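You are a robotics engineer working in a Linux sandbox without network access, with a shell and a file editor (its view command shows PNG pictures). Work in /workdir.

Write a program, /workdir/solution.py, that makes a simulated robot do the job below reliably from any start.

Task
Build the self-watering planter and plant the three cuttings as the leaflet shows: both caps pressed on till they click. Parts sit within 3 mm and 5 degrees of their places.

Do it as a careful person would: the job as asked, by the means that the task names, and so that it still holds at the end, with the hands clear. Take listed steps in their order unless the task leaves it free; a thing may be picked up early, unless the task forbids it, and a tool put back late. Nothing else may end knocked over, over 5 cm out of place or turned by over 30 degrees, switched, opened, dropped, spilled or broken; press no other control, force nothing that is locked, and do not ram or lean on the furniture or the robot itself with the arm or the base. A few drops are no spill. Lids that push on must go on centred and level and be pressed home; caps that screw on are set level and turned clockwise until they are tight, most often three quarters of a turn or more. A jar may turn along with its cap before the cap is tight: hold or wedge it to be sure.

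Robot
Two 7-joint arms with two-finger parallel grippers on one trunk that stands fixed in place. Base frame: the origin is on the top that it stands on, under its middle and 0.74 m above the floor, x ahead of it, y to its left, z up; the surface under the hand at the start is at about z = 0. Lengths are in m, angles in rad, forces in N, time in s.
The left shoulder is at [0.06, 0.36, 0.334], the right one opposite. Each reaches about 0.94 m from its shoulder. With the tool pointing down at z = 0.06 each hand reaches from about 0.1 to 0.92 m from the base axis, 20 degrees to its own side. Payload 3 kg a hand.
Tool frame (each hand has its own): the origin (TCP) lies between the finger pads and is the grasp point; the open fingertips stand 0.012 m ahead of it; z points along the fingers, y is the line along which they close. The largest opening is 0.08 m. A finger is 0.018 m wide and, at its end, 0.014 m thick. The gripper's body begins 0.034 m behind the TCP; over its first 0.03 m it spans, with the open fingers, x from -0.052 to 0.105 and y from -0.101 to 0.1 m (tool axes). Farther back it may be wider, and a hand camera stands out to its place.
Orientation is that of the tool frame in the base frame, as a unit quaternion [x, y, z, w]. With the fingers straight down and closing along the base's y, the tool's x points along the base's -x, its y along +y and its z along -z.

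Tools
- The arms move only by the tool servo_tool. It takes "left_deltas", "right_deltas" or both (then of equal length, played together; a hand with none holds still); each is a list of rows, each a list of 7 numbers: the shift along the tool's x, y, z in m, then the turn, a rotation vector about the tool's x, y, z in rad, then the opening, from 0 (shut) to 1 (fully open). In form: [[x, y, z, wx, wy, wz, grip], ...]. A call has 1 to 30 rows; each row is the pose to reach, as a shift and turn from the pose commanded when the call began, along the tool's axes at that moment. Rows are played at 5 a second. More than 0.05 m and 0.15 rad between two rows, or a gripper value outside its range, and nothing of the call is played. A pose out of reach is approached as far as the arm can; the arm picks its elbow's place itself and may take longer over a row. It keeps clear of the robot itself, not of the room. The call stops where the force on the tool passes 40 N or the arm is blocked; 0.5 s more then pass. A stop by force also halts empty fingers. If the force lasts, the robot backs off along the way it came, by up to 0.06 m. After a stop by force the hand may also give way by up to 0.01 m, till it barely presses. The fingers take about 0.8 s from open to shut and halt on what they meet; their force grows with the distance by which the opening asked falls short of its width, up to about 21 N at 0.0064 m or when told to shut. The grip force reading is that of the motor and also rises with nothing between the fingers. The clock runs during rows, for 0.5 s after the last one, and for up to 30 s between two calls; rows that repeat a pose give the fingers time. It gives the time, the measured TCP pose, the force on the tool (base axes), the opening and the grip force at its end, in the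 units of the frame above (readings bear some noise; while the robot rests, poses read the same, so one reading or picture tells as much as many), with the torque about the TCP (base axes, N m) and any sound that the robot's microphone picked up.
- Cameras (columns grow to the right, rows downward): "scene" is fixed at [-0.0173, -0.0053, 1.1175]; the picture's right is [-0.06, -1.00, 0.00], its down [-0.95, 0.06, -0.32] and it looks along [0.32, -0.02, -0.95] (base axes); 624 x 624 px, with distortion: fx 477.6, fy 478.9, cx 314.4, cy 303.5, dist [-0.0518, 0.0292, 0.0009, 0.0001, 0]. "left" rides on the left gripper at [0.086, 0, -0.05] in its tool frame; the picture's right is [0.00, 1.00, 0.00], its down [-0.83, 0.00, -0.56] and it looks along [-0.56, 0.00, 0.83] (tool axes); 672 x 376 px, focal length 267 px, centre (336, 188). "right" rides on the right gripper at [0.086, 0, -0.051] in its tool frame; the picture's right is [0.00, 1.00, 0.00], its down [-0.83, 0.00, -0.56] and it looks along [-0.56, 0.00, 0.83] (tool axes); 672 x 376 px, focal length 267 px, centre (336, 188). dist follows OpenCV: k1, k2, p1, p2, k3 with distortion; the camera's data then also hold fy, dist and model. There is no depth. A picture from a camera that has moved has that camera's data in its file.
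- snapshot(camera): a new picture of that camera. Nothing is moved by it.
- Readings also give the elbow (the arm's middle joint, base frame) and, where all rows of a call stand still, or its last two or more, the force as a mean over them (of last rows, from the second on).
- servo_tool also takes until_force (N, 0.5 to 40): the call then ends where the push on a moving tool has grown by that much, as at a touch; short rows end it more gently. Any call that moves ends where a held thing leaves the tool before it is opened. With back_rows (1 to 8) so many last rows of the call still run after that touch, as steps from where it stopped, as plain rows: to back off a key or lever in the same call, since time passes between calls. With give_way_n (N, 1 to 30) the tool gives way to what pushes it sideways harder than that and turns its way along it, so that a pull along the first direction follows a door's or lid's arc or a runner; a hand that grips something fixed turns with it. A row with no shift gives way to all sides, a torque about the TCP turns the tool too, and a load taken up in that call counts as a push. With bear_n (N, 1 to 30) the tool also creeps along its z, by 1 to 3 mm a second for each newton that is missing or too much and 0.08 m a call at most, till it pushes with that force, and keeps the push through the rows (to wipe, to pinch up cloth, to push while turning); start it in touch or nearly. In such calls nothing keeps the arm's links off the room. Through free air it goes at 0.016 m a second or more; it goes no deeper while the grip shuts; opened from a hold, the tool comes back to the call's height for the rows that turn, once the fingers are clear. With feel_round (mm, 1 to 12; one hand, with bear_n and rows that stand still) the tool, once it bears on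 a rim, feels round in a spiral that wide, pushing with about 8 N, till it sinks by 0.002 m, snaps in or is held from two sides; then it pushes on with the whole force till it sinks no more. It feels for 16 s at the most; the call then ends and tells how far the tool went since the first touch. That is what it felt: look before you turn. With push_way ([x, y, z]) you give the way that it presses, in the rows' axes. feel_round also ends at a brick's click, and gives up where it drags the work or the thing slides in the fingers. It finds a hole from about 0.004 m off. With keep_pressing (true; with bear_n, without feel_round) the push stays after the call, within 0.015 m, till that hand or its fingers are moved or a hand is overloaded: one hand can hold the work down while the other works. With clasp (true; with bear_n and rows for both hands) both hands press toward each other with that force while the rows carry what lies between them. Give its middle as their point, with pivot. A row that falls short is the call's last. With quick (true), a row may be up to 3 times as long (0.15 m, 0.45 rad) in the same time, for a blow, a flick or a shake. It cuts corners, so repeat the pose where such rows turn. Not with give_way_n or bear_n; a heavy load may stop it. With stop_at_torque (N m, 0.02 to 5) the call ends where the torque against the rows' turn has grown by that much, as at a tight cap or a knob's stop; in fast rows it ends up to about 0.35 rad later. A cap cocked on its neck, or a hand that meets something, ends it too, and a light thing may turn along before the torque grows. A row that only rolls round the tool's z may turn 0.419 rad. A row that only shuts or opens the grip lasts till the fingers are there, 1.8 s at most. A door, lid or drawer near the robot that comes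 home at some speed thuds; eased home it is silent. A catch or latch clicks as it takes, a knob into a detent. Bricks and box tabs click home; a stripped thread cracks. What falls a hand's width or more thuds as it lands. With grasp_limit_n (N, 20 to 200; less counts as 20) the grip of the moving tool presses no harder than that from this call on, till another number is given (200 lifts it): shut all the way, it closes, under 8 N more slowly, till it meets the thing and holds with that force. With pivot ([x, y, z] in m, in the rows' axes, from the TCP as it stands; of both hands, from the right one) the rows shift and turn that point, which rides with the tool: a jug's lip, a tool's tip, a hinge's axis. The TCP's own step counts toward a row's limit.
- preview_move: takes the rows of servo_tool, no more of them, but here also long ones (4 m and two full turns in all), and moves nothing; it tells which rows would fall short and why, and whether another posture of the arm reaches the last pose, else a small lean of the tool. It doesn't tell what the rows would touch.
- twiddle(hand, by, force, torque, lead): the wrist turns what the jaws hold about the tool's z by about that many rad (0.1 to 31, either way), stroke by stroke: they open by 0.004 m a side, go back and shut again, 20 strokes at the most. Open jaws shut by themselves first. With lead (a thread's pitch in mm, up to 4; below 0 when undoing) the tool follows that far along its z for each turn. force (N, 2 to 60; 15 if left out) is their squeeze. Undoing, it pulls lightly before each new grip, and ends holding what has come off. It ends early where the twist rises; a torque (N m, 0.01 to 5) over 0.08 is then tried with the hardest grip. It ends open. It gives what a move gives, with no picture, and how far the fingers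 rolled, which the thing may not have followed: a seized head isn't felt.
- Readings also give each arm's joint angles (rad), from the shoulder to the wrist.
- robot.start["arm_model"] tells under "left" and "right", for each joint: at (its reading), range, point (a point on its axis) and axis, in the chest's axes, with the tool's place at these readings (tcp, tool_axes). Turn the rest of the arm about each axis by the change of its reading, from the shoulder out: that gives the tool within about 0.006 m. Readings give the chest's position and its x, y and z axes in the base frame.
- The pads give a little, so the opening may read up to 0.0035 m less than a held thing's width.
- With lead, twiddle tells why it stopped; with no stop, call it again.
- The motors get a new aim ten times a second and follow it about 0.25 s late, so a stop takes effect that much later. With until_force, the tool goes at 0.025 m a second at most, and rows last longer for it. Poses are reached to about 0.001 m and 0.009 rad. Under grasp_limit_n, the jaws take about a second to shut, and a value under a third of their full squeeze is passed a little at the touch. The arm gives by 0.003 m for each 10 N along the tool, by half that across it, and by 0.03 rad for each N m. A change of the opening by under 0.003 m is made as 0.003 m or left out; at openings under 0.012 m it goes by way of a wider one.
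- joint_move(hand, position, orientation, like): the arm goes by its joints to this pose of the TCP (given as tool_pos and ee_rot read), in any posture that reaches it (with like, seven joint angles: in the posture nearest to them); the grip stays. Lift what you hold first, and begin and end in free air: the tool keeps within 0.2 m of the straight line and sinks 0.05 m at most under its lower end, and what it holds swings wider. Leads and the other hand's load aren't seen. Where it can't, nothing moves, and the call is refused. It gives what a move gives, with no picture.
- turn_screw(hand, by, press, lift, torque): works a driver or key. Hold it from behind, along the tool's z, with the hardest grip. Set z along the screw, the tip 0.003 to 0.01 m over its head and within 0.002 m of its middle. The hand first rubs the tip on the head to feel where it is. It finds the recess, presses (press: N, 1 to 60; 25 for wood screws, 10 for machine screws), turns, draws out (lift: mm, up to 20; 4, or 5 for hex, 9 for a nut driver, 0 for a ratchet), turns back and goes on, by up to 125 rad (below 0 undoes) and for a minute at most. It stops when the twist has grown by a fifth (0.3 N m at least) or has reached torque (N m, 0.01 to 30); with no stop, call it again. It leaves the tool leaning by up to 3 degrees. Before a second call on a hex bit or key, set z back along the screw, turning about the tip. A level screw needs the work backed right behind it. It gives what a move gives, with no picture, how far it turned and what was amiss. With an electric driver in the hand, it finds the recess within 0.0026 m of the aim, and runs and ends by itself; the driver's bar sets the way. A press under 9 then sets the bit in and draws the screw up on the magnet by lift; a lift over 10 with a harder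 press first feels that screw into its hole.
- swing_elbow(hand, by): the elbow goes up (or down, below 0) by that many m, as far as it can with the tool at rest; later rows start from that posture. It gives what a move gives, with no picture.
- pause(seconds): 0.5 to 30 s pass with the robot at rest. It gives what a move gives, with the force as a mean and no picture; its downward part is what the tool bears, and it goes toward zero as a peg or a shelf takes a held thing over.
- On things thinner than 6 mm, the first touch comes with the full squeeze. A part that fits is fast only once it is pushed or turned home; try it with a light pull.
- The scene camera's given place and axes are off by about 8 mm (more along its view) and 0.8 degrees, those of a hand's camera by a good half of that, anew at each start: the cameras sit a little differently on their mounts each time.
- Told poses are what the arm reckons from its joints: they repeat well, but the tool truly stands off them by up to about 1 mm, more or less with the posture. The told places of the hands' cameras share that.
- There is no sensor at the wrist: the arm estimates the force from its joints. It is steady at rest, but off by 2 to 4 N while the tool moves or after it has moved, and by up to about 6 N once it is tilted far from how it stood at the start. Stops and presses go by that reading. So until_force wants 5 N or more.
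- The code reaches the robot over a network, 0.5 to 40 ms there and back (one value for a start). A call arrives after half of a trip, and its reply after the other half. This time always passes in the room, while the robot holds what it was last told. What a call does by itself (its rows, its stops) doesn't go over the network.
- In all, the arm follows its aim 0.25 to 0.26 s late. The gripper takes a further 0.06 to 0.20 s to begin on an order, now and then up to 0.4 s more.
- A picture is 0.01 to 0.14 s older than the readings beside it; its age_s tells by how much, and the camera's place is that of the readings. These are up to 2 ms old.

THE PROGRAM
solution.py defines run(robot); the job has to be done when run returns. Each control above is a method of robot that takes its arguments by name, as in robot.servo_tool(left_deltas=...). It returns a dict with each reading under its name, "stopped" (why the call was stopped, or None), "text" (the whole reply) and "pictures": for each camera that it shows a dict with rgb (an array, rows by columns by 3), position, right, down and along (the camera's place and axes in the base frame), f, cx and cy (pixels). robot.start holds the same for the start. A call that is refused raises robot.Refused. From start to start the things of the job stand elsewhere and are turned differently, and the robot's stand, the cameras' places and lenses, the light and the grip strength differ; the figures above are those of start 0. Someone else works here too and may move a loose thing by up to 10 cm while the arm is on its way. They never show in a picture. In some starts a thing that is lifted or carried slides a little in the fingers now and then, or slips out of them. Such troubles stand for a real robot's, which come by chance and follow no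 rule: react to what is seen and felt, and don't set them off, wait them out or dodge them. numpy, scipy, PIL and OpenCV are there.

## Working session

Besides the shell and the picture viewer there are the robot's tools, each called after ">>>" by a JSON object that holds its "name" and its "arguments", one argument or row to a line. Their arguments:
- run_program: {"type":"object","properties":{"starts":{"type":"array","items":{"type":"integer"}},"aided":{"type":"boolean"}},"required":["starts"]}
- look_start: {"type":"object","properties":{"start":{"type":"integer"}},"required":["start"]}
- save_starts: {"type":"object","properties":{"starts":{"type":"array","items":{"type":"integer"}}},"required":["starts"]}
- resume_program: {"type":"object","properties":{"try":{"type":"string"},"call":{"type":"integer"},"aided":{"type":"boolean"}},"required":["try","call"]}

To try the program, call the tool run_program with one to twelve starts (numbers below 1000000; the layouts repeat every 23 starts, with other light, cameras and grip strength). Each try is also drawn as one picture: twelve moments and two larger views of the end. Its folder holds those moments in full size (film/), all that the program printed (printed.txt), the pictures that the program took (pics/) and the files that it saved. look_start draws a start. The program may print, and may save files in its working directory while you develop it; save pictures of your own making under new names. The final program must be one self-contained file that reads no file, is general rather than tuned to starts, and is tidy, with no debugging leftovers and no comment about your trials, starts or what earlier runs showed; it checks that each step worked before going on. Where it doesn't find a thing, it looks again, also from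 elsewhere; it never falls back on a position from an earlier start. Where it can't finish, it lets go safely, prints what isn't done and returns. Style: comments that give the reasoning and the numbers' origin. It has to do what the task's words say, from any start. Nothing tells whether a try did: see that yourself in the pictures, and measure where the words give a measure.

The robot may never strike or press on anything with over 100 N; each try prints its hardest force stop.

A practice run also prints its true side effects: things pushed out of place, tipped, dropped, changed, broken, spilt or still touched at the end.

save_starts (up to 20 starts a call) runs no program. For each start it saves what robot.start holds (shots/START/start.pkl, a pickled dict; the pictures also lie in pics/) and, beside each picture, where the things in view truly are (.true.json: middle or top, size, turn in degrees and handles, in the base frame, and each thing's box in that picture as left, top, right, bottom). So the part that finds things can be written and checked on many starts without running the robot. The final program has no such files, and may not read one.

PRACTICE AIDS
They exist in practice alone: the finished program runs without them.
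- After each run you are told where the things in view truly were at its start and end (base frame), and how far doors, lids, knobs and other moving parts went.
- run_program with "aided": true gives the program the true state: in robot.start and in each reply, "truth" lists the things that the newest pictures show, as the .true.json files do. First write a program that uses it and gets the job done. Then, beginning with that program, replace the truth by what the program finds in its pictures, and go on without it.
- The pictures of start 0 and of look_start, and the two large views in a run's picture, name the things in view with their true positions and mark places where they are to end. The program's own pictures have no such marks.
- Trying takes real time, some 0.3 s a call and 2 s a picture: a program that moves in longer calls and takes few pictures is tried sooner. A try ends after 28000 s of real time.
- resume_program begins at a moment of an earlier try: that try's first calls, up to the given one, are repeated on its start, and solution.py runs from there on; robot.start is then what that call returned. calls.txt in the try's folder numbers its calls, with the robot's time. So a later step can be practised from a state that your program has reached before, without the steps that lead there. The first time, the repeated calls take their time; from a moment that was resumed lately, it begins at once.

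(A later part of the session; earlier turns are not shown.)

>>> {"name": "run_program", "arguments": {
  "starts": [139,80,82],
  "aided": true
}}

```text
start 139: the program ran to its end; ended at 2440 s after 1419 calls; force stops 0; side effects: none; picture: runs/031_start139/film.png
truly, at the start (base frame, m): planter deck middle [0.372, 0.606, 0.018], turned 75.0 degrees; inner pot middle [0.412, 0.361, 0.02], turned 152.0 degrees; pothos cutting middle [0.282, -0.336, 0.06], turned 37.0 degrees; wick middle [0.412, -0.324, 0.018], turned 98.0 degrees; inner pot middle [0.451, 0.249, 0.02], turned 153.0 degrees; pothos cutting middle [0.073, 0.104, 0.06], turned 121.0 degrees; wick middle [0.154, -0.206, 0.018], turned -5.0 degrees; inner pot middle [0.402, 0.158, 0.02], turned -93.0 degrees; pothos cutting middle [0.123, -0.037, 0.06], turned -175.0 degrees; gauge tube middle [0.522, -0.038, 0.048], turned -124.0 degrees; gauge float middle [0.235, -0.19, 0.058], turned -90.0 degrees; cane arch middle [0.415, -0.083, 0.092], turned -90.0 degrees; cane arch middle [0.415, -0.208, 0.092], turned -90.0 degrees; filler cap middle [0.179, 0.372, 0.01], turned 86.0 degrees; gauge cap middle [0.113, 0.641, 0.015], turned 63.0 degrees; leaflet middle [0.66, 0.148, 0.133], turned -90.0 degrees
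truly, at the end (base frame, m): planter deck middle [0.295, 0.199, 0.071], turned -90.0 degrees; inner pot middle [0.286, 0.134, 0.06], turned 66.0 degrees; pothos cutting middle [0.282, -0.336, 0.06], turned 37.0 degrees; pothos cutting middle [0.073, 0.104, 0.06], turned 121.0 degrees; pothos cutting middle [0.122, -0.038, 0.06], turned -173.0 degrees; gauge tube middle [0.487, -0.196, 0.013], turned 30.0 degrees; gauge float middle [0.235, -0.19, 0.058], turned -90.0 degrees; cane arch middle [0.415, -0.083, 0.092], turned -90.0 degrees; cane arch middle [0.415, -0.208, 0.092], turned -90.0 degrees; filler cap middle [0.322, 0.059, 0.077], turned -125.0 degrees; gauge cap middle [0.113, 0.641, 0.015], turned 63.0 degrees; parts board middle [0.33, -0.145, 0.015], turned -90.0 degrees; leaflet middle [0.66, 0.148, 0.133], turned -90.0 degrees
Trouble: injected with wick.
Trouble: injected with deck.
Trouble: a part slipped out of the left hand.
Trouble: injected with filler cap.
Trouble: a part slipped out of the left hand.
Trouble: injected with pot.
Trouble: injected with gauge tube.
Trouble: the fingers did not close on the gauge tube.
Trouble: a part slipped out of the right hand.
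Trouble: no grip is to be had on the gauge tube.
Trouble: no grip is to be had on the gauge tube.
Trouble: no grip is to be had on the gauge tube.
Trouble: no grip is to be had on the gauge tube.
Trouble: no grip is to be had on the gauge tube.
Trouble: no grip is to be had on the gauge tube.
Trouble: the fingers did not close on the gauge tube.
Trouble: no grip is to be had on the gauge tube.
Trouble: no grip is to be had on the gauge tube.
Trouble: no grip is to be had on the gauge tube.
Trouble: no grip is to be had on the gauge tube.
Trouble: dev cap on troubles.
 line 2564, in _trouble
    if Dev.troubles > Dev.most_troubles: raise RuntimeError('dev cap on troubles')
                                         ^^^^^^^^^^^^^^^^^^^^^^^^^^^^^^^^^^^^^^^^^
RuntimeError: dev cap on troubles

During handling of the above exception, another exception occurred:

Traceback (most recent call last):
  File "solution.py", line 2580, in run
    try: _run(Spy(robot))
         ~~~~^^^^^^^^^^^^
  File "solution.py", line 2493, in run
    builder.report(trouble)
    ~~~~~~~~~~~~~~^^^^^^^^^
  File "solution.py", line 2387, in report
    note('TROUBLE', trouble); Dev.trouble()  # DEV
                              ~~~~~~~~~~~^^
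  File "solution.py", line 2564, in _trouble
    if Dev.troubles > Dev.most_troubles: raise RuntimeError('dev cap on troubles')
                                         ^^^^^^^^^^^^^^^^^^^^^^^^^^^^^^^^^^^^^^^^^
RuntimeError: dev cap on troubles

start 80: the program ran to its end; ended at 1931 s after 1316 calls; force stops 0; side effects: none; picture: runs/031_start80/film.png
truly, at the start (base frame, m): planter deck middle [0.42, 0.405, 0.018], turned 2.0 degrees; wick middle [0.335, -0.448, 0.018], turned -128.0 degrees; inner pot middle [0.175, 0.042, 0.02], turned -42.0 degrees; pothos cutting middle [0.057, -0.211, 0.06], turned -64.0 degrees; wick middle [0.431, -0.025, 0.018], turned 76.0 degrees; inner pot middle [0.425, 0.052, 0.02], turned 12.0 degrees; pothos cutting middle [0.584, -0.313, 0.06], turned 101.0 degrees; wick middle [0.4, -0.425, 0.018], turned 79.0 degrees; inner pot middle [0.499, -0.085, 0.02], turned 170.0 degrees; pothos cutting middle [0.321, -0.331, 0.065], turned 10.0 degrees; gauge tube middle [0.505, -0.23, 0.048], turned -138.0 degrees; gauge float middle [0.235, -0.29, 0.058], turned -90.0 degrees; cane arch middle [0.415, -0.183, 0.092], turned -90.0 degrees; cane arch middle [0.415, -0.308, 0.092], turned -90.0 degrees; filler cap middle [0.411, 0.257, 0.01], turned 14.0 degrees; leaflet middle [0.653, 0.011, 0.133], turned -92.0 degrees
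truly, at the end (base frame, m): planter deck middle [0.294, 0.101, 0.071], turned -90.0 degrees; wick middle [0.287, 0.035, 0.026], turned -17.0 degrees; inner pot middle [0.287, 0.126, 0.06], turned -25.0 degrees; pothos cutting middle [0.057, -0.211, 0.06], turned -64.0 degrees; wick middle [0.287, 0.214, 0.026], turned 13.0 degrees; inner pot middle [0.286, 0.215, 0.06], turned -40.0 degrees; pothos cutting middle [0.584, -0.313, 0.06], turned 101.0 degrees; wick middle [0.287, 0.125, 0.026], turned 129.0 degrees; inner pot middle [0.287, 0.035, 0.06], turned 42.0 degrees; pothos cutting middle [0.321, -0.331, 0.065], turned 10.0 degrees; gauge tube middle [0.267, -0.039, 0.056], turned -14.0 degrees; gauge float middle [0.266, -0.039, 0.065], turned -29.0 degrees; cane arch middle [0.445, -0.183, 0.107], turned -90.0 degrees; cane arch middle [0.415, -0.308, 0.092], turned -90.0 degrees; filler cap middle [0.322, -0.039, 0.078], turned 80.0 degrees; gauge cap middle [0.266, -0.039, 0.115], turned -71.0 degrees
Trouble: injected with wick.
Trouble: injected with deck.
Trouble: injected with filler cap.
Trouble: injected with pot.
Trouble: injected with gauge tube.
Trouble: injected with gauge float.
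Trouble: injected with gauge cap.
Trouble: injected with cane arch.
Trouble: the cane arch is not to be found.
Not done: cane arch, cane arch, cutting, cutting, cutting.

start 82: the program ran to its end; ended at 2203 s after 1443 calls; force stops 0; side effects: none; picture: runs/031_start82/film.png
truly, at the start (base frame, m): planter deck middle [0.316, 0.409, 0.018], turned 7.0 degrees; inner pot middle [0.417, 0.272, 0.02], turned 60.0 degrees; pothos cutting middle [0.321, -0.161, 0.065], turned -20.0 degrees; inner pot middle [0.459, 0.142, 0.02], turned -114.0 degrees; pothos cutting middle [0.087, -0.149, 0.06], turned 136.0 degrees; wick middle [0.118, -0.246, 0.018], turned -86.0 degrees; inner pot middle [0.471, 0.007, 0.02], turned 131.0 degrees; pothos cutting middle [0.52, -0.189, 0.06], turned 87.0 degrees; gauge tube middle [0.304, -0.416, 0.048], turned 53.0 degrees; gauge float middle [0.235, -0.29, 0.058], turned -90.0 degrees; cane arch middle [0.415, -0.182, 0.092], turned -90.0 degrees; cane arch middle [0.415, -0.307, 0.092], turned -90.0 degrees; filler cap middle [0.335, 0.572, 0.01], turned -152.0 degrees; gauge cap middle [0.075, 0.171, 0.015], turned -71.0 degrees; leaflet middle [0.665, 0.056, 0.133], turned -90.0 degrees; parts board middle [0.33, -0.245, 0.015], turned -90.0 degrees
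truly, at the end (base frame, m): planter deck middle [0.295, 0.101, 0.071], turned -90.0 degrees; inner pot middle [0.286, 0.036, 0.06], turned 86.0 degrees; pothos cutting middle [0.285, 0.216, 0.104], turned -90.0 degrees; inner pot middle [0.286, 0.216, 0.06], turned -158.0 degrees; pothos cutting middle [0.285, 0.035, 0.104], turned -89.0 degrees; inner pot middle [0.287, 0.127, 0.06], turned -115.0 degrees; pothos cutting middle [0.286, 0.124, 0.104], turned -90.0 degrees; gauge tube middle [0.267, -0.04, 0.056], turned 166.0 degrees; gauge float middle [0.266, -0.04, 0.065], turned -88.0 degrees; cane arch middle [0.341, 0.206, 0.152], turned 90.0 degrees; cane arch middle [0.341, 0.066, 0.152], turned -90.0 degrees; filler cap middle [0.323, -0.039, 0.077], turned 9.0 degrees; gauge cap middle [0.267, -0.04, 0.114], turned 170.0 degrees
Trouble: injected with wick.
Trouble: injected with cutting.
Trouble: injected with deck.
Trouble: injected with filler cap.
Trouble: injected with pot.
Trouble: injected with gauge tube.
Trouble: injected with gauge float.
Trouble: injected with gauge cap.
Trouble: injected with cane arch.
The planter is built and planted.
```

```bash
cd /workdir && grep "PLAN\|TROUBLE\|STOP\|TRUE\|inspect\|find \|pushed\|width\|SOUND" runs/031_start139/log.txt | tail -n +19 | cut -c1-175 | head -100
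```

```text
[138s #97] inspect cutting 5 [124. -38.  60.] 1.85/0.48@124,-37,60/0 [ 1.1 -1.   0. ] tilt 0.0/0 yaw -174.5/-175.0
[185s #131] inspect cutting 5 [ 73. 102.  60.] 1.62/0.36@72,102,60/0 [-0.3 -1.8  0. ] tilt 0.0/0 yaw 121.0/121.0
[225s #162] inspect cutting 5 [ 279. -337.   60.] 1.90/0.46@278,-336,60/0 [-3.1 -0.7  0. ] tilt 0.0/0 yaw 36.5/37.0
[254s #185] inspect gauge cap 5 [113. 641.  15.] 1.94/0.43@112,640,14/90 1.40/0.43@112,639,15/90 [-0.3 -0.2 -0. ] tilt 90.1/90
[254s #185] PLAN wick right [ 410.5 -323.3   18. ] g 0 p7y-35 p7y93 0.14 True
[296s #199]   width 10.60
[304s #205] TROUBLE injected with wick
[326s #220]   TRUE ([0.563, -0.182, 0.018], [0.0, 0.036], 0, 176.0) None
[356s #244] inspect wick 5 [ 562. -182.   19.] 2.11/0.68@562,-182,18/0 2.01/0.64@562,-182,18/0 [-0.9 -0.4  0.7] tilt 0.3/0
[356s #244] PLAN wick right [ 562.1 -182.4   18.7] g 0 p2y-15 p2y39 0.07 True
[389s #255]   width 10.90
[415s #272]   TRUE ([0.286, 0.315, 0.026], [0.008, 0.044], 0, -128.0) 0.89
[416s #273] PLAN wick left [ 152.7 -205.7   18. ] g 0 p-21y-139 p-21y175 1.56 True
[455s #291]   width 10.90
[479s #308]   TRUE ([0.288, 0.225, 0.026], [0.008, 0.044], 0, -52.0) 0.87
[480s #309] PLAN wick right [156.7 268.3  18. ] g 0 p-32y177 p-32y140 4.00 [ 564. -181.    0.]
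[547s #333]   width 10.90
[571s #351]   TRUE ([0.566, -0.183, 0.018], [0.0, 0.036], 0, -59.0) None
[573s #352] PLAN wick right [ 563.4 -181.3   18. ] g 0 p2y-30 p2y-150 0.15 True
[592s #365]   width 10.90
[624s #385]   TRUE ([0.287, 0.135, 0.026], [0.008, 0.044], 0, -178.0) 0.46
[625s #386] PLAN deck left [370.8 606.1  18. ] g 0 p21y165 p21y-0 0.20 True
[662s #404]   width 8.10
[671s #410] TROUBLE injected with deck
[690s #425]   TRUE ([0.364, 0.619, 0.018], [0.0, 0.036], 0, -10.0) None
[721s #448] inspect deck 5 [363. 619.  18.] 2.23/0.61@363,619,18/0 1.74/0.61@363,619,18/0 [-0.6  0.4  0. ] tilt 0.0/0 yaw -9.8/-10.0
[721s #448] PLAN deck left [363.4 619.4  18. ] g 0 p-19y-100 p-19y180 0.71 True
[745s #463]   width 8.10
[746s #464] STOP servo_tool stopped in row 5 (left hand): the held thing left the tool; the commanded pose is now the measured one
[746s #464] TROUBLE a part slipped out of the left hand
[768s #483] find deck [362. 618.  18.] True 2.23/0.59@362,618,18/0 1.68/0.59@362,618,18/0 [-0.6 -0.7  0. ] tilt 0.0/0 yaw -10.0/-10.0
[768s #483] PLAN deck left [362.4 618.3  18. ] g 0 p21y80 p21y0 2.13 True
[793s #498]   width 8.10
[816s #515]   TRUE ([0.295, 0.199, 0.071], [0.053, 0.089], 0, -90.0) 0.95
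[817s #516] PLAN gauge tube right [520.2 -37.9  47.5] g 1 p48y-86 p48y-8 8.25 [177.9 340.4   4. ]
[865s #529]   width 26.30
[885s #541]   pushed [ 1.2 59.3  0.2] [-2.2 -0.8  1.1]
[912s #560]   TRUE ([0.565, -0.181, 0.048], [0.0, 0.095], 0, -135.0) None
[945s #586] inspect gauge tube 5 [ 564. -181.   48.] 2.04/0.62@563,-181,47/0 1.83/0.51@563,-181,47/0 [-1.4 -0.1 -0.5] tilt 0.0/0
[974s #608] inspect filler cap 5 [173. 425.  10.] 2.30/0.67@173,424,10/0 2.15/0.60@173,424,10/0 [-0.7 -0.4  0. ] tilt 0.0/0
[974s #608] PLAN filler cap left [173.3 424.6  10. ] g 0 p53y58 p53y-116 3.66 True
[1015s #618]   width 30.50
[1031s #626] TROUBLE injected with filler cap
[1042s #632] STOP servo_tool stopped in row 3 (left hand): the held thing left the tool; the commanded pose is now the measured one
[1042s #632] TROUBLE a part slipped out of the left hand
[1060s #648] find filler cap [406. 502.  10.] True 2.28/0.67@405,501,10/0 2.20/0.64@405,501,10/0 [-0.5 -0.2  0. ] tilt 0.0/0
[1060s #648] PLAN filler cap left [405.5 501.8  10. ] g 0 p4y69 p4y-29 0.04 True
[1075s #658]   width 31.10
[1098s #675]   TRUE ([0.323, 0.059, 0.078], [0.068, 0.088], 0, -125.0) 0.34
[1122s #687] SOUND servo_tool heard: snap
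[1125s #690] PLAN pot left [410.5 360.9  20. ] g 0 p33y1 p33y-13 1.02 True
[1143s #701]   width 54.90
[1150s #706] TROUBLE injected with pot
[1179s #723]   TRUE ([0.645, -0.3, 0.02], [0.0, 0.04], 0, -81.0) None
[1218s #752] inspect pot 5 [ 643. -300.   21.] 1.73/0.50@643,-300,20/0 1.25/0.50@643,-299,26/175 [-1.8 -0.2  0.8] tilt 0.9/0
[1218s #752] PLAN pot left [449.6 249.2  20. ] g 0 p28y-44 p28y-6 1.14 True
[1245s #767]   width 53.50
[1267s #783]   TRUE ([0.288, 0.314, 0.06], [0.04, 0.08], 0, -171.0) 0.62
[1268s #784] PLAN pot left [400.9 157.8  20. ] g 0 p32y-22 p32y-74 1.22 True
[1284s #794]   width 53.80
[1305s #810]   TRUE ([0.287, 0.224, 0.06], [0.04, 0.08], 0, -145.0) 1.22
[1307s #811] PLAN pot right [ 643.2 -300.2   20.8] g 0 p3y-31 p2y116 0.29 True
[1327s #824]   width 54.30
[1355s #842]   TRUE ([0.286, 0.134, 0.06], [0.04, 0.08], 0, 66.0) 1.01
[1356s #843] PLAN gauge tube right [ 563.6 -181.1   47.5] g 0 p0y133 p0y173 0.19 True
[1378s #857]   width 22.10
[1388s #863] TROUBLE injected with gauge tube
[1409s #878]   TRUE ([0.57, -0.176, 0.062], [0.014, 0.11], 1, -145.0) None
[1439s #902] inspect gauge tube 5 None 0.49/0.13@591,-186,121/0 0.34/0.13@592,-187,119/179 [  0.5 -24.6 -57.5] tilt 0.0/3
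[1466s #905] SOUND joint_move heard: thud
[1553s #974] find gauge tube [169. -60.  13.] False 1.51/0.33@169,-59,12/87 1.34/0.33@170,-59,15/91 [-1.5  0.2 -0.2] tilt 87.8/88
[1593s #1003] inspect gauge tube 5 [170. -60.  15.] 1.55/0.48@170,-59,15/92 1.53/0.48@169,-60,12/87 [-0.9  0.2  2.4] tilt 92.1/88
[1593s #1003] PLAN gauge tube left [170.1 -59.8  15.4] g 0 p11y-62 p11y-73 5.30 [ 550.2 -135.6   17.1]
[1642s #1016]   width 20.70
[1667s #1034]   TRUE ([0.565, -0.179, 0.013], [-0.006, 0.032], 88, 17.0) None
[1668s #1035] PLAN gauge tube right [ 564.1 -180.3   15.4] g 1 p49y-73 p-43y129 1.87 True
[1698s #1049]   width 20.70
[1698s #1049] TROUBLE the fingers did not close on the gauge tube
[1731s #1074] inspect gauge tube 5 [ 561. -180.   13.] 1.61/0.50@560,-179,12/87 1.58/0.50@560,-180,15/92 [-1.1  0.1 -0.3] tilt 87.9/88
[1731s #1074] PLAN gauge tube right [ 560.9 -179.9   12.7] g 1 p-11y-73 p80y-79 5.36 True
[1775s #1085]   width 26.60
[1776s #1086] STOP servo_tool stopped in row 6 (right hand): the held thing left the tool; the commanded pose is now the measured one
[1776s #1086] TROUBLE a part slipped out of the right hand
[1801s #1105] find gauge tube [ 486. -196.   13.] False 1.72/0.45@485,-196,12/87 1.70/0.45@486,-196,15/92 [-1.2 -0.3 -0.2] tilt 88.0/88
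[1834s #1131] inspect gauge tube 5 [ 487. -196.   13.] 1.75/0.52@486,-196,12/87 1.53/0.52@486,-196,15/92 [-0.5 -0.4 -0.1] tilt 87.6/88
[1834s #1131] TROUBLE no grip is to be had on the gauge tube
[1895s #1160] inspect gauge tube 5 [ 486. -196.   13.] 1.59/0.50@486,-196,12/87 1.57/0.50@486,-196,15/92 [-0.7 -0.3 -0.2] tilt 87.8/88
[1895s #1160] TROUBLE no grip is to be had on the gauge tube
[1964s #1192] inspect gauge tube 5 [ 487. -196.   13.] 1.62/0.49@486,-196,12/87 1.40/0.49@486,-196,15/91 [-0.4 -0.3 -0.3] tilt 87.8/88
[1964s #1192] TROUBLE no grip is to be had on the gauge tube
[2022s #1217] inspect gauge tube 5 [ 487. -196.   13.] 1.80/0.51@486,-196,12/87 1.61/0.51@486,-196,15/91 [-0.3 -0.3 -0.3] tilt 88.0/88
[2022s #1217] TROUBLE no grip is to be had on the gauge tube
[2075s #1241] inspect gauge tube 5 [ 487. -197.   13.] 1.62/0.51@486,-196,12/87 1.48/0.51@486,-196,15/92 [-0.4 -0.6 -0.1] tilt 87.6/88
[2075s #1241] TROUBLE no grip is to be had on the gauge tube
[2133s #1267] inspect gauge tube 5 [ 486. -196.   13.] 1.59/0.51@486,-196,12/87 1.48/0.51@486,-196,15/92 [-0.8 -0.4 -0.1] tilt 87.6/88
[2133s #1267] TROUBLE no grip is to be had on the gauge tube
[2198s #1297] inspect gauge tube 5 [ 487. -197.   15.] 1.67/0.50@486,-196,15/91 1.56/0.50@486,-196,12/87 [-0.4 -0.6  2.2] tilt 91.8/88
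[2198s #1297] PLAN gauge tube right [ 486.6 -196.6   15.2] g 1 p-28y120 p64y-85 2.39 True
[2231s #1312]   width 20.70
[2231s #1312] TROUBLE the fingers did not close on the gauge tube
```

```bash
cd /workdir && sed -n '/injected with cane/,$p' runs/031_start80/log.txt | grep -v "view cost\|arrived\|posture" | cut -c1-200 | head -40
```

```text
[1476s #1000] TROUBLE injected with cane arch
[1484s #1006]   hold 0.50 0.99 224 [-0.1 -0.   0. ] [-0.1 -0.  -0. ] err [-0.5  0.7 -0.3] tilt 0.1/1 yaw -89.5/-90.0
[1485s #1008]   hold 0.50 0.98 227 [-0.1 -0.  -0. ] [-0.   0.1  0. ] err [-0.2  0.7 -0.5] tilt 0.1/1 yaw -89.5/-90.0
[1490s #1011]   fed True [ 0.3  1.  24.6] [-1.4  0.4  1.2]
[1495s #1015]   measure cane arch 0.12 288 0.17211053 [-0.  -0.1 -0. ] err [-30.2   2.3 -14.9] tilt 0.0/21 yaw -89.4/-90.0
[1495s #1015]   TRUE ([0.445, -0.183, 0.107], [0.024, 0.19], 21, -90.0) None
[1523s #1036] inspect cane arch 5 None  [-30.2   2.5 -14.9] tilt 0.0/21 yaw -89.5/-90.0
[1627s #1110] find cane arch [ 466. -175.   96.] False 0.97/0.15@465,-174,96/21 [ 20.8   8.3 -10.6] tilt 21.7/21 yaw 119.2/-90.0
[1668s #1137] inspect cane arch 5 None  [ 20.8   8.3 -10.6] tilt 21.7/21 yaw 119.2/-90.0
[1784s #1214] find cane arch None None  None
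[1873s #1278] find cane arch [ 439. -183.   93.] False 1.05/0.19@439,-182,93/20 [ -5.5   0.1 -14. ] tilt 20.6/21 yaw -90.1/-90.0
[1921s #1310] inspect cane arch 5 None  [ -5.5   0.1 -14. ] tilt 20.6/21 yaw -90.1/-90.0
[1924s #1312] Traceback (most recent call last):
  File "solution.py", line 2490, in run
    builder.build()
    ~~~~~~~~~~~~~^^
  File "solution.py", line 2456, in build
    self.update_map()
    ~~~~~~~~~~~~~~~^^
  File "solution.py", line 2017, in update_map
    raise DeadEnd(f"the {(lost + vague)[0].shape.name} is not to be found")
<run_path>.DeadEnd: the cane arch is not to be found

[1924s #1312] TROUBLE the cane arch is not to be found
[1931s #1316] cpu 244.08 MB 370
```

```bash
cd /workdir && ls && wc -l src/*.py && cat build
```

```text
bak
build
dev
pics
py
runs
shots
solution.py
src
start0
tab.py
   140 src/a_head.py
   272 src/b_shapes.py
   228 src/c_arm.py
   621 src/d_plan.py
   298 src/e_view.py
   228 src/f_find.py
   244 src/g_crew.py
   463 src/h_job.py
  2494 total
#!/bin/bash
# ./build            final solution.py
# ./build dev/x.py   sources + dev hooks + that runner
cd /workdir
if [ -z "$1" ]; then cat src/*.py | sed '/# DEV$/d' > solution.py; else cat src/*.py dev/truth.py dev/hooks.py "$@" > solution.py; fi
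python3 -c "import ast;ast.parse(open('solution.py').read())" && wc -l solution.py
```

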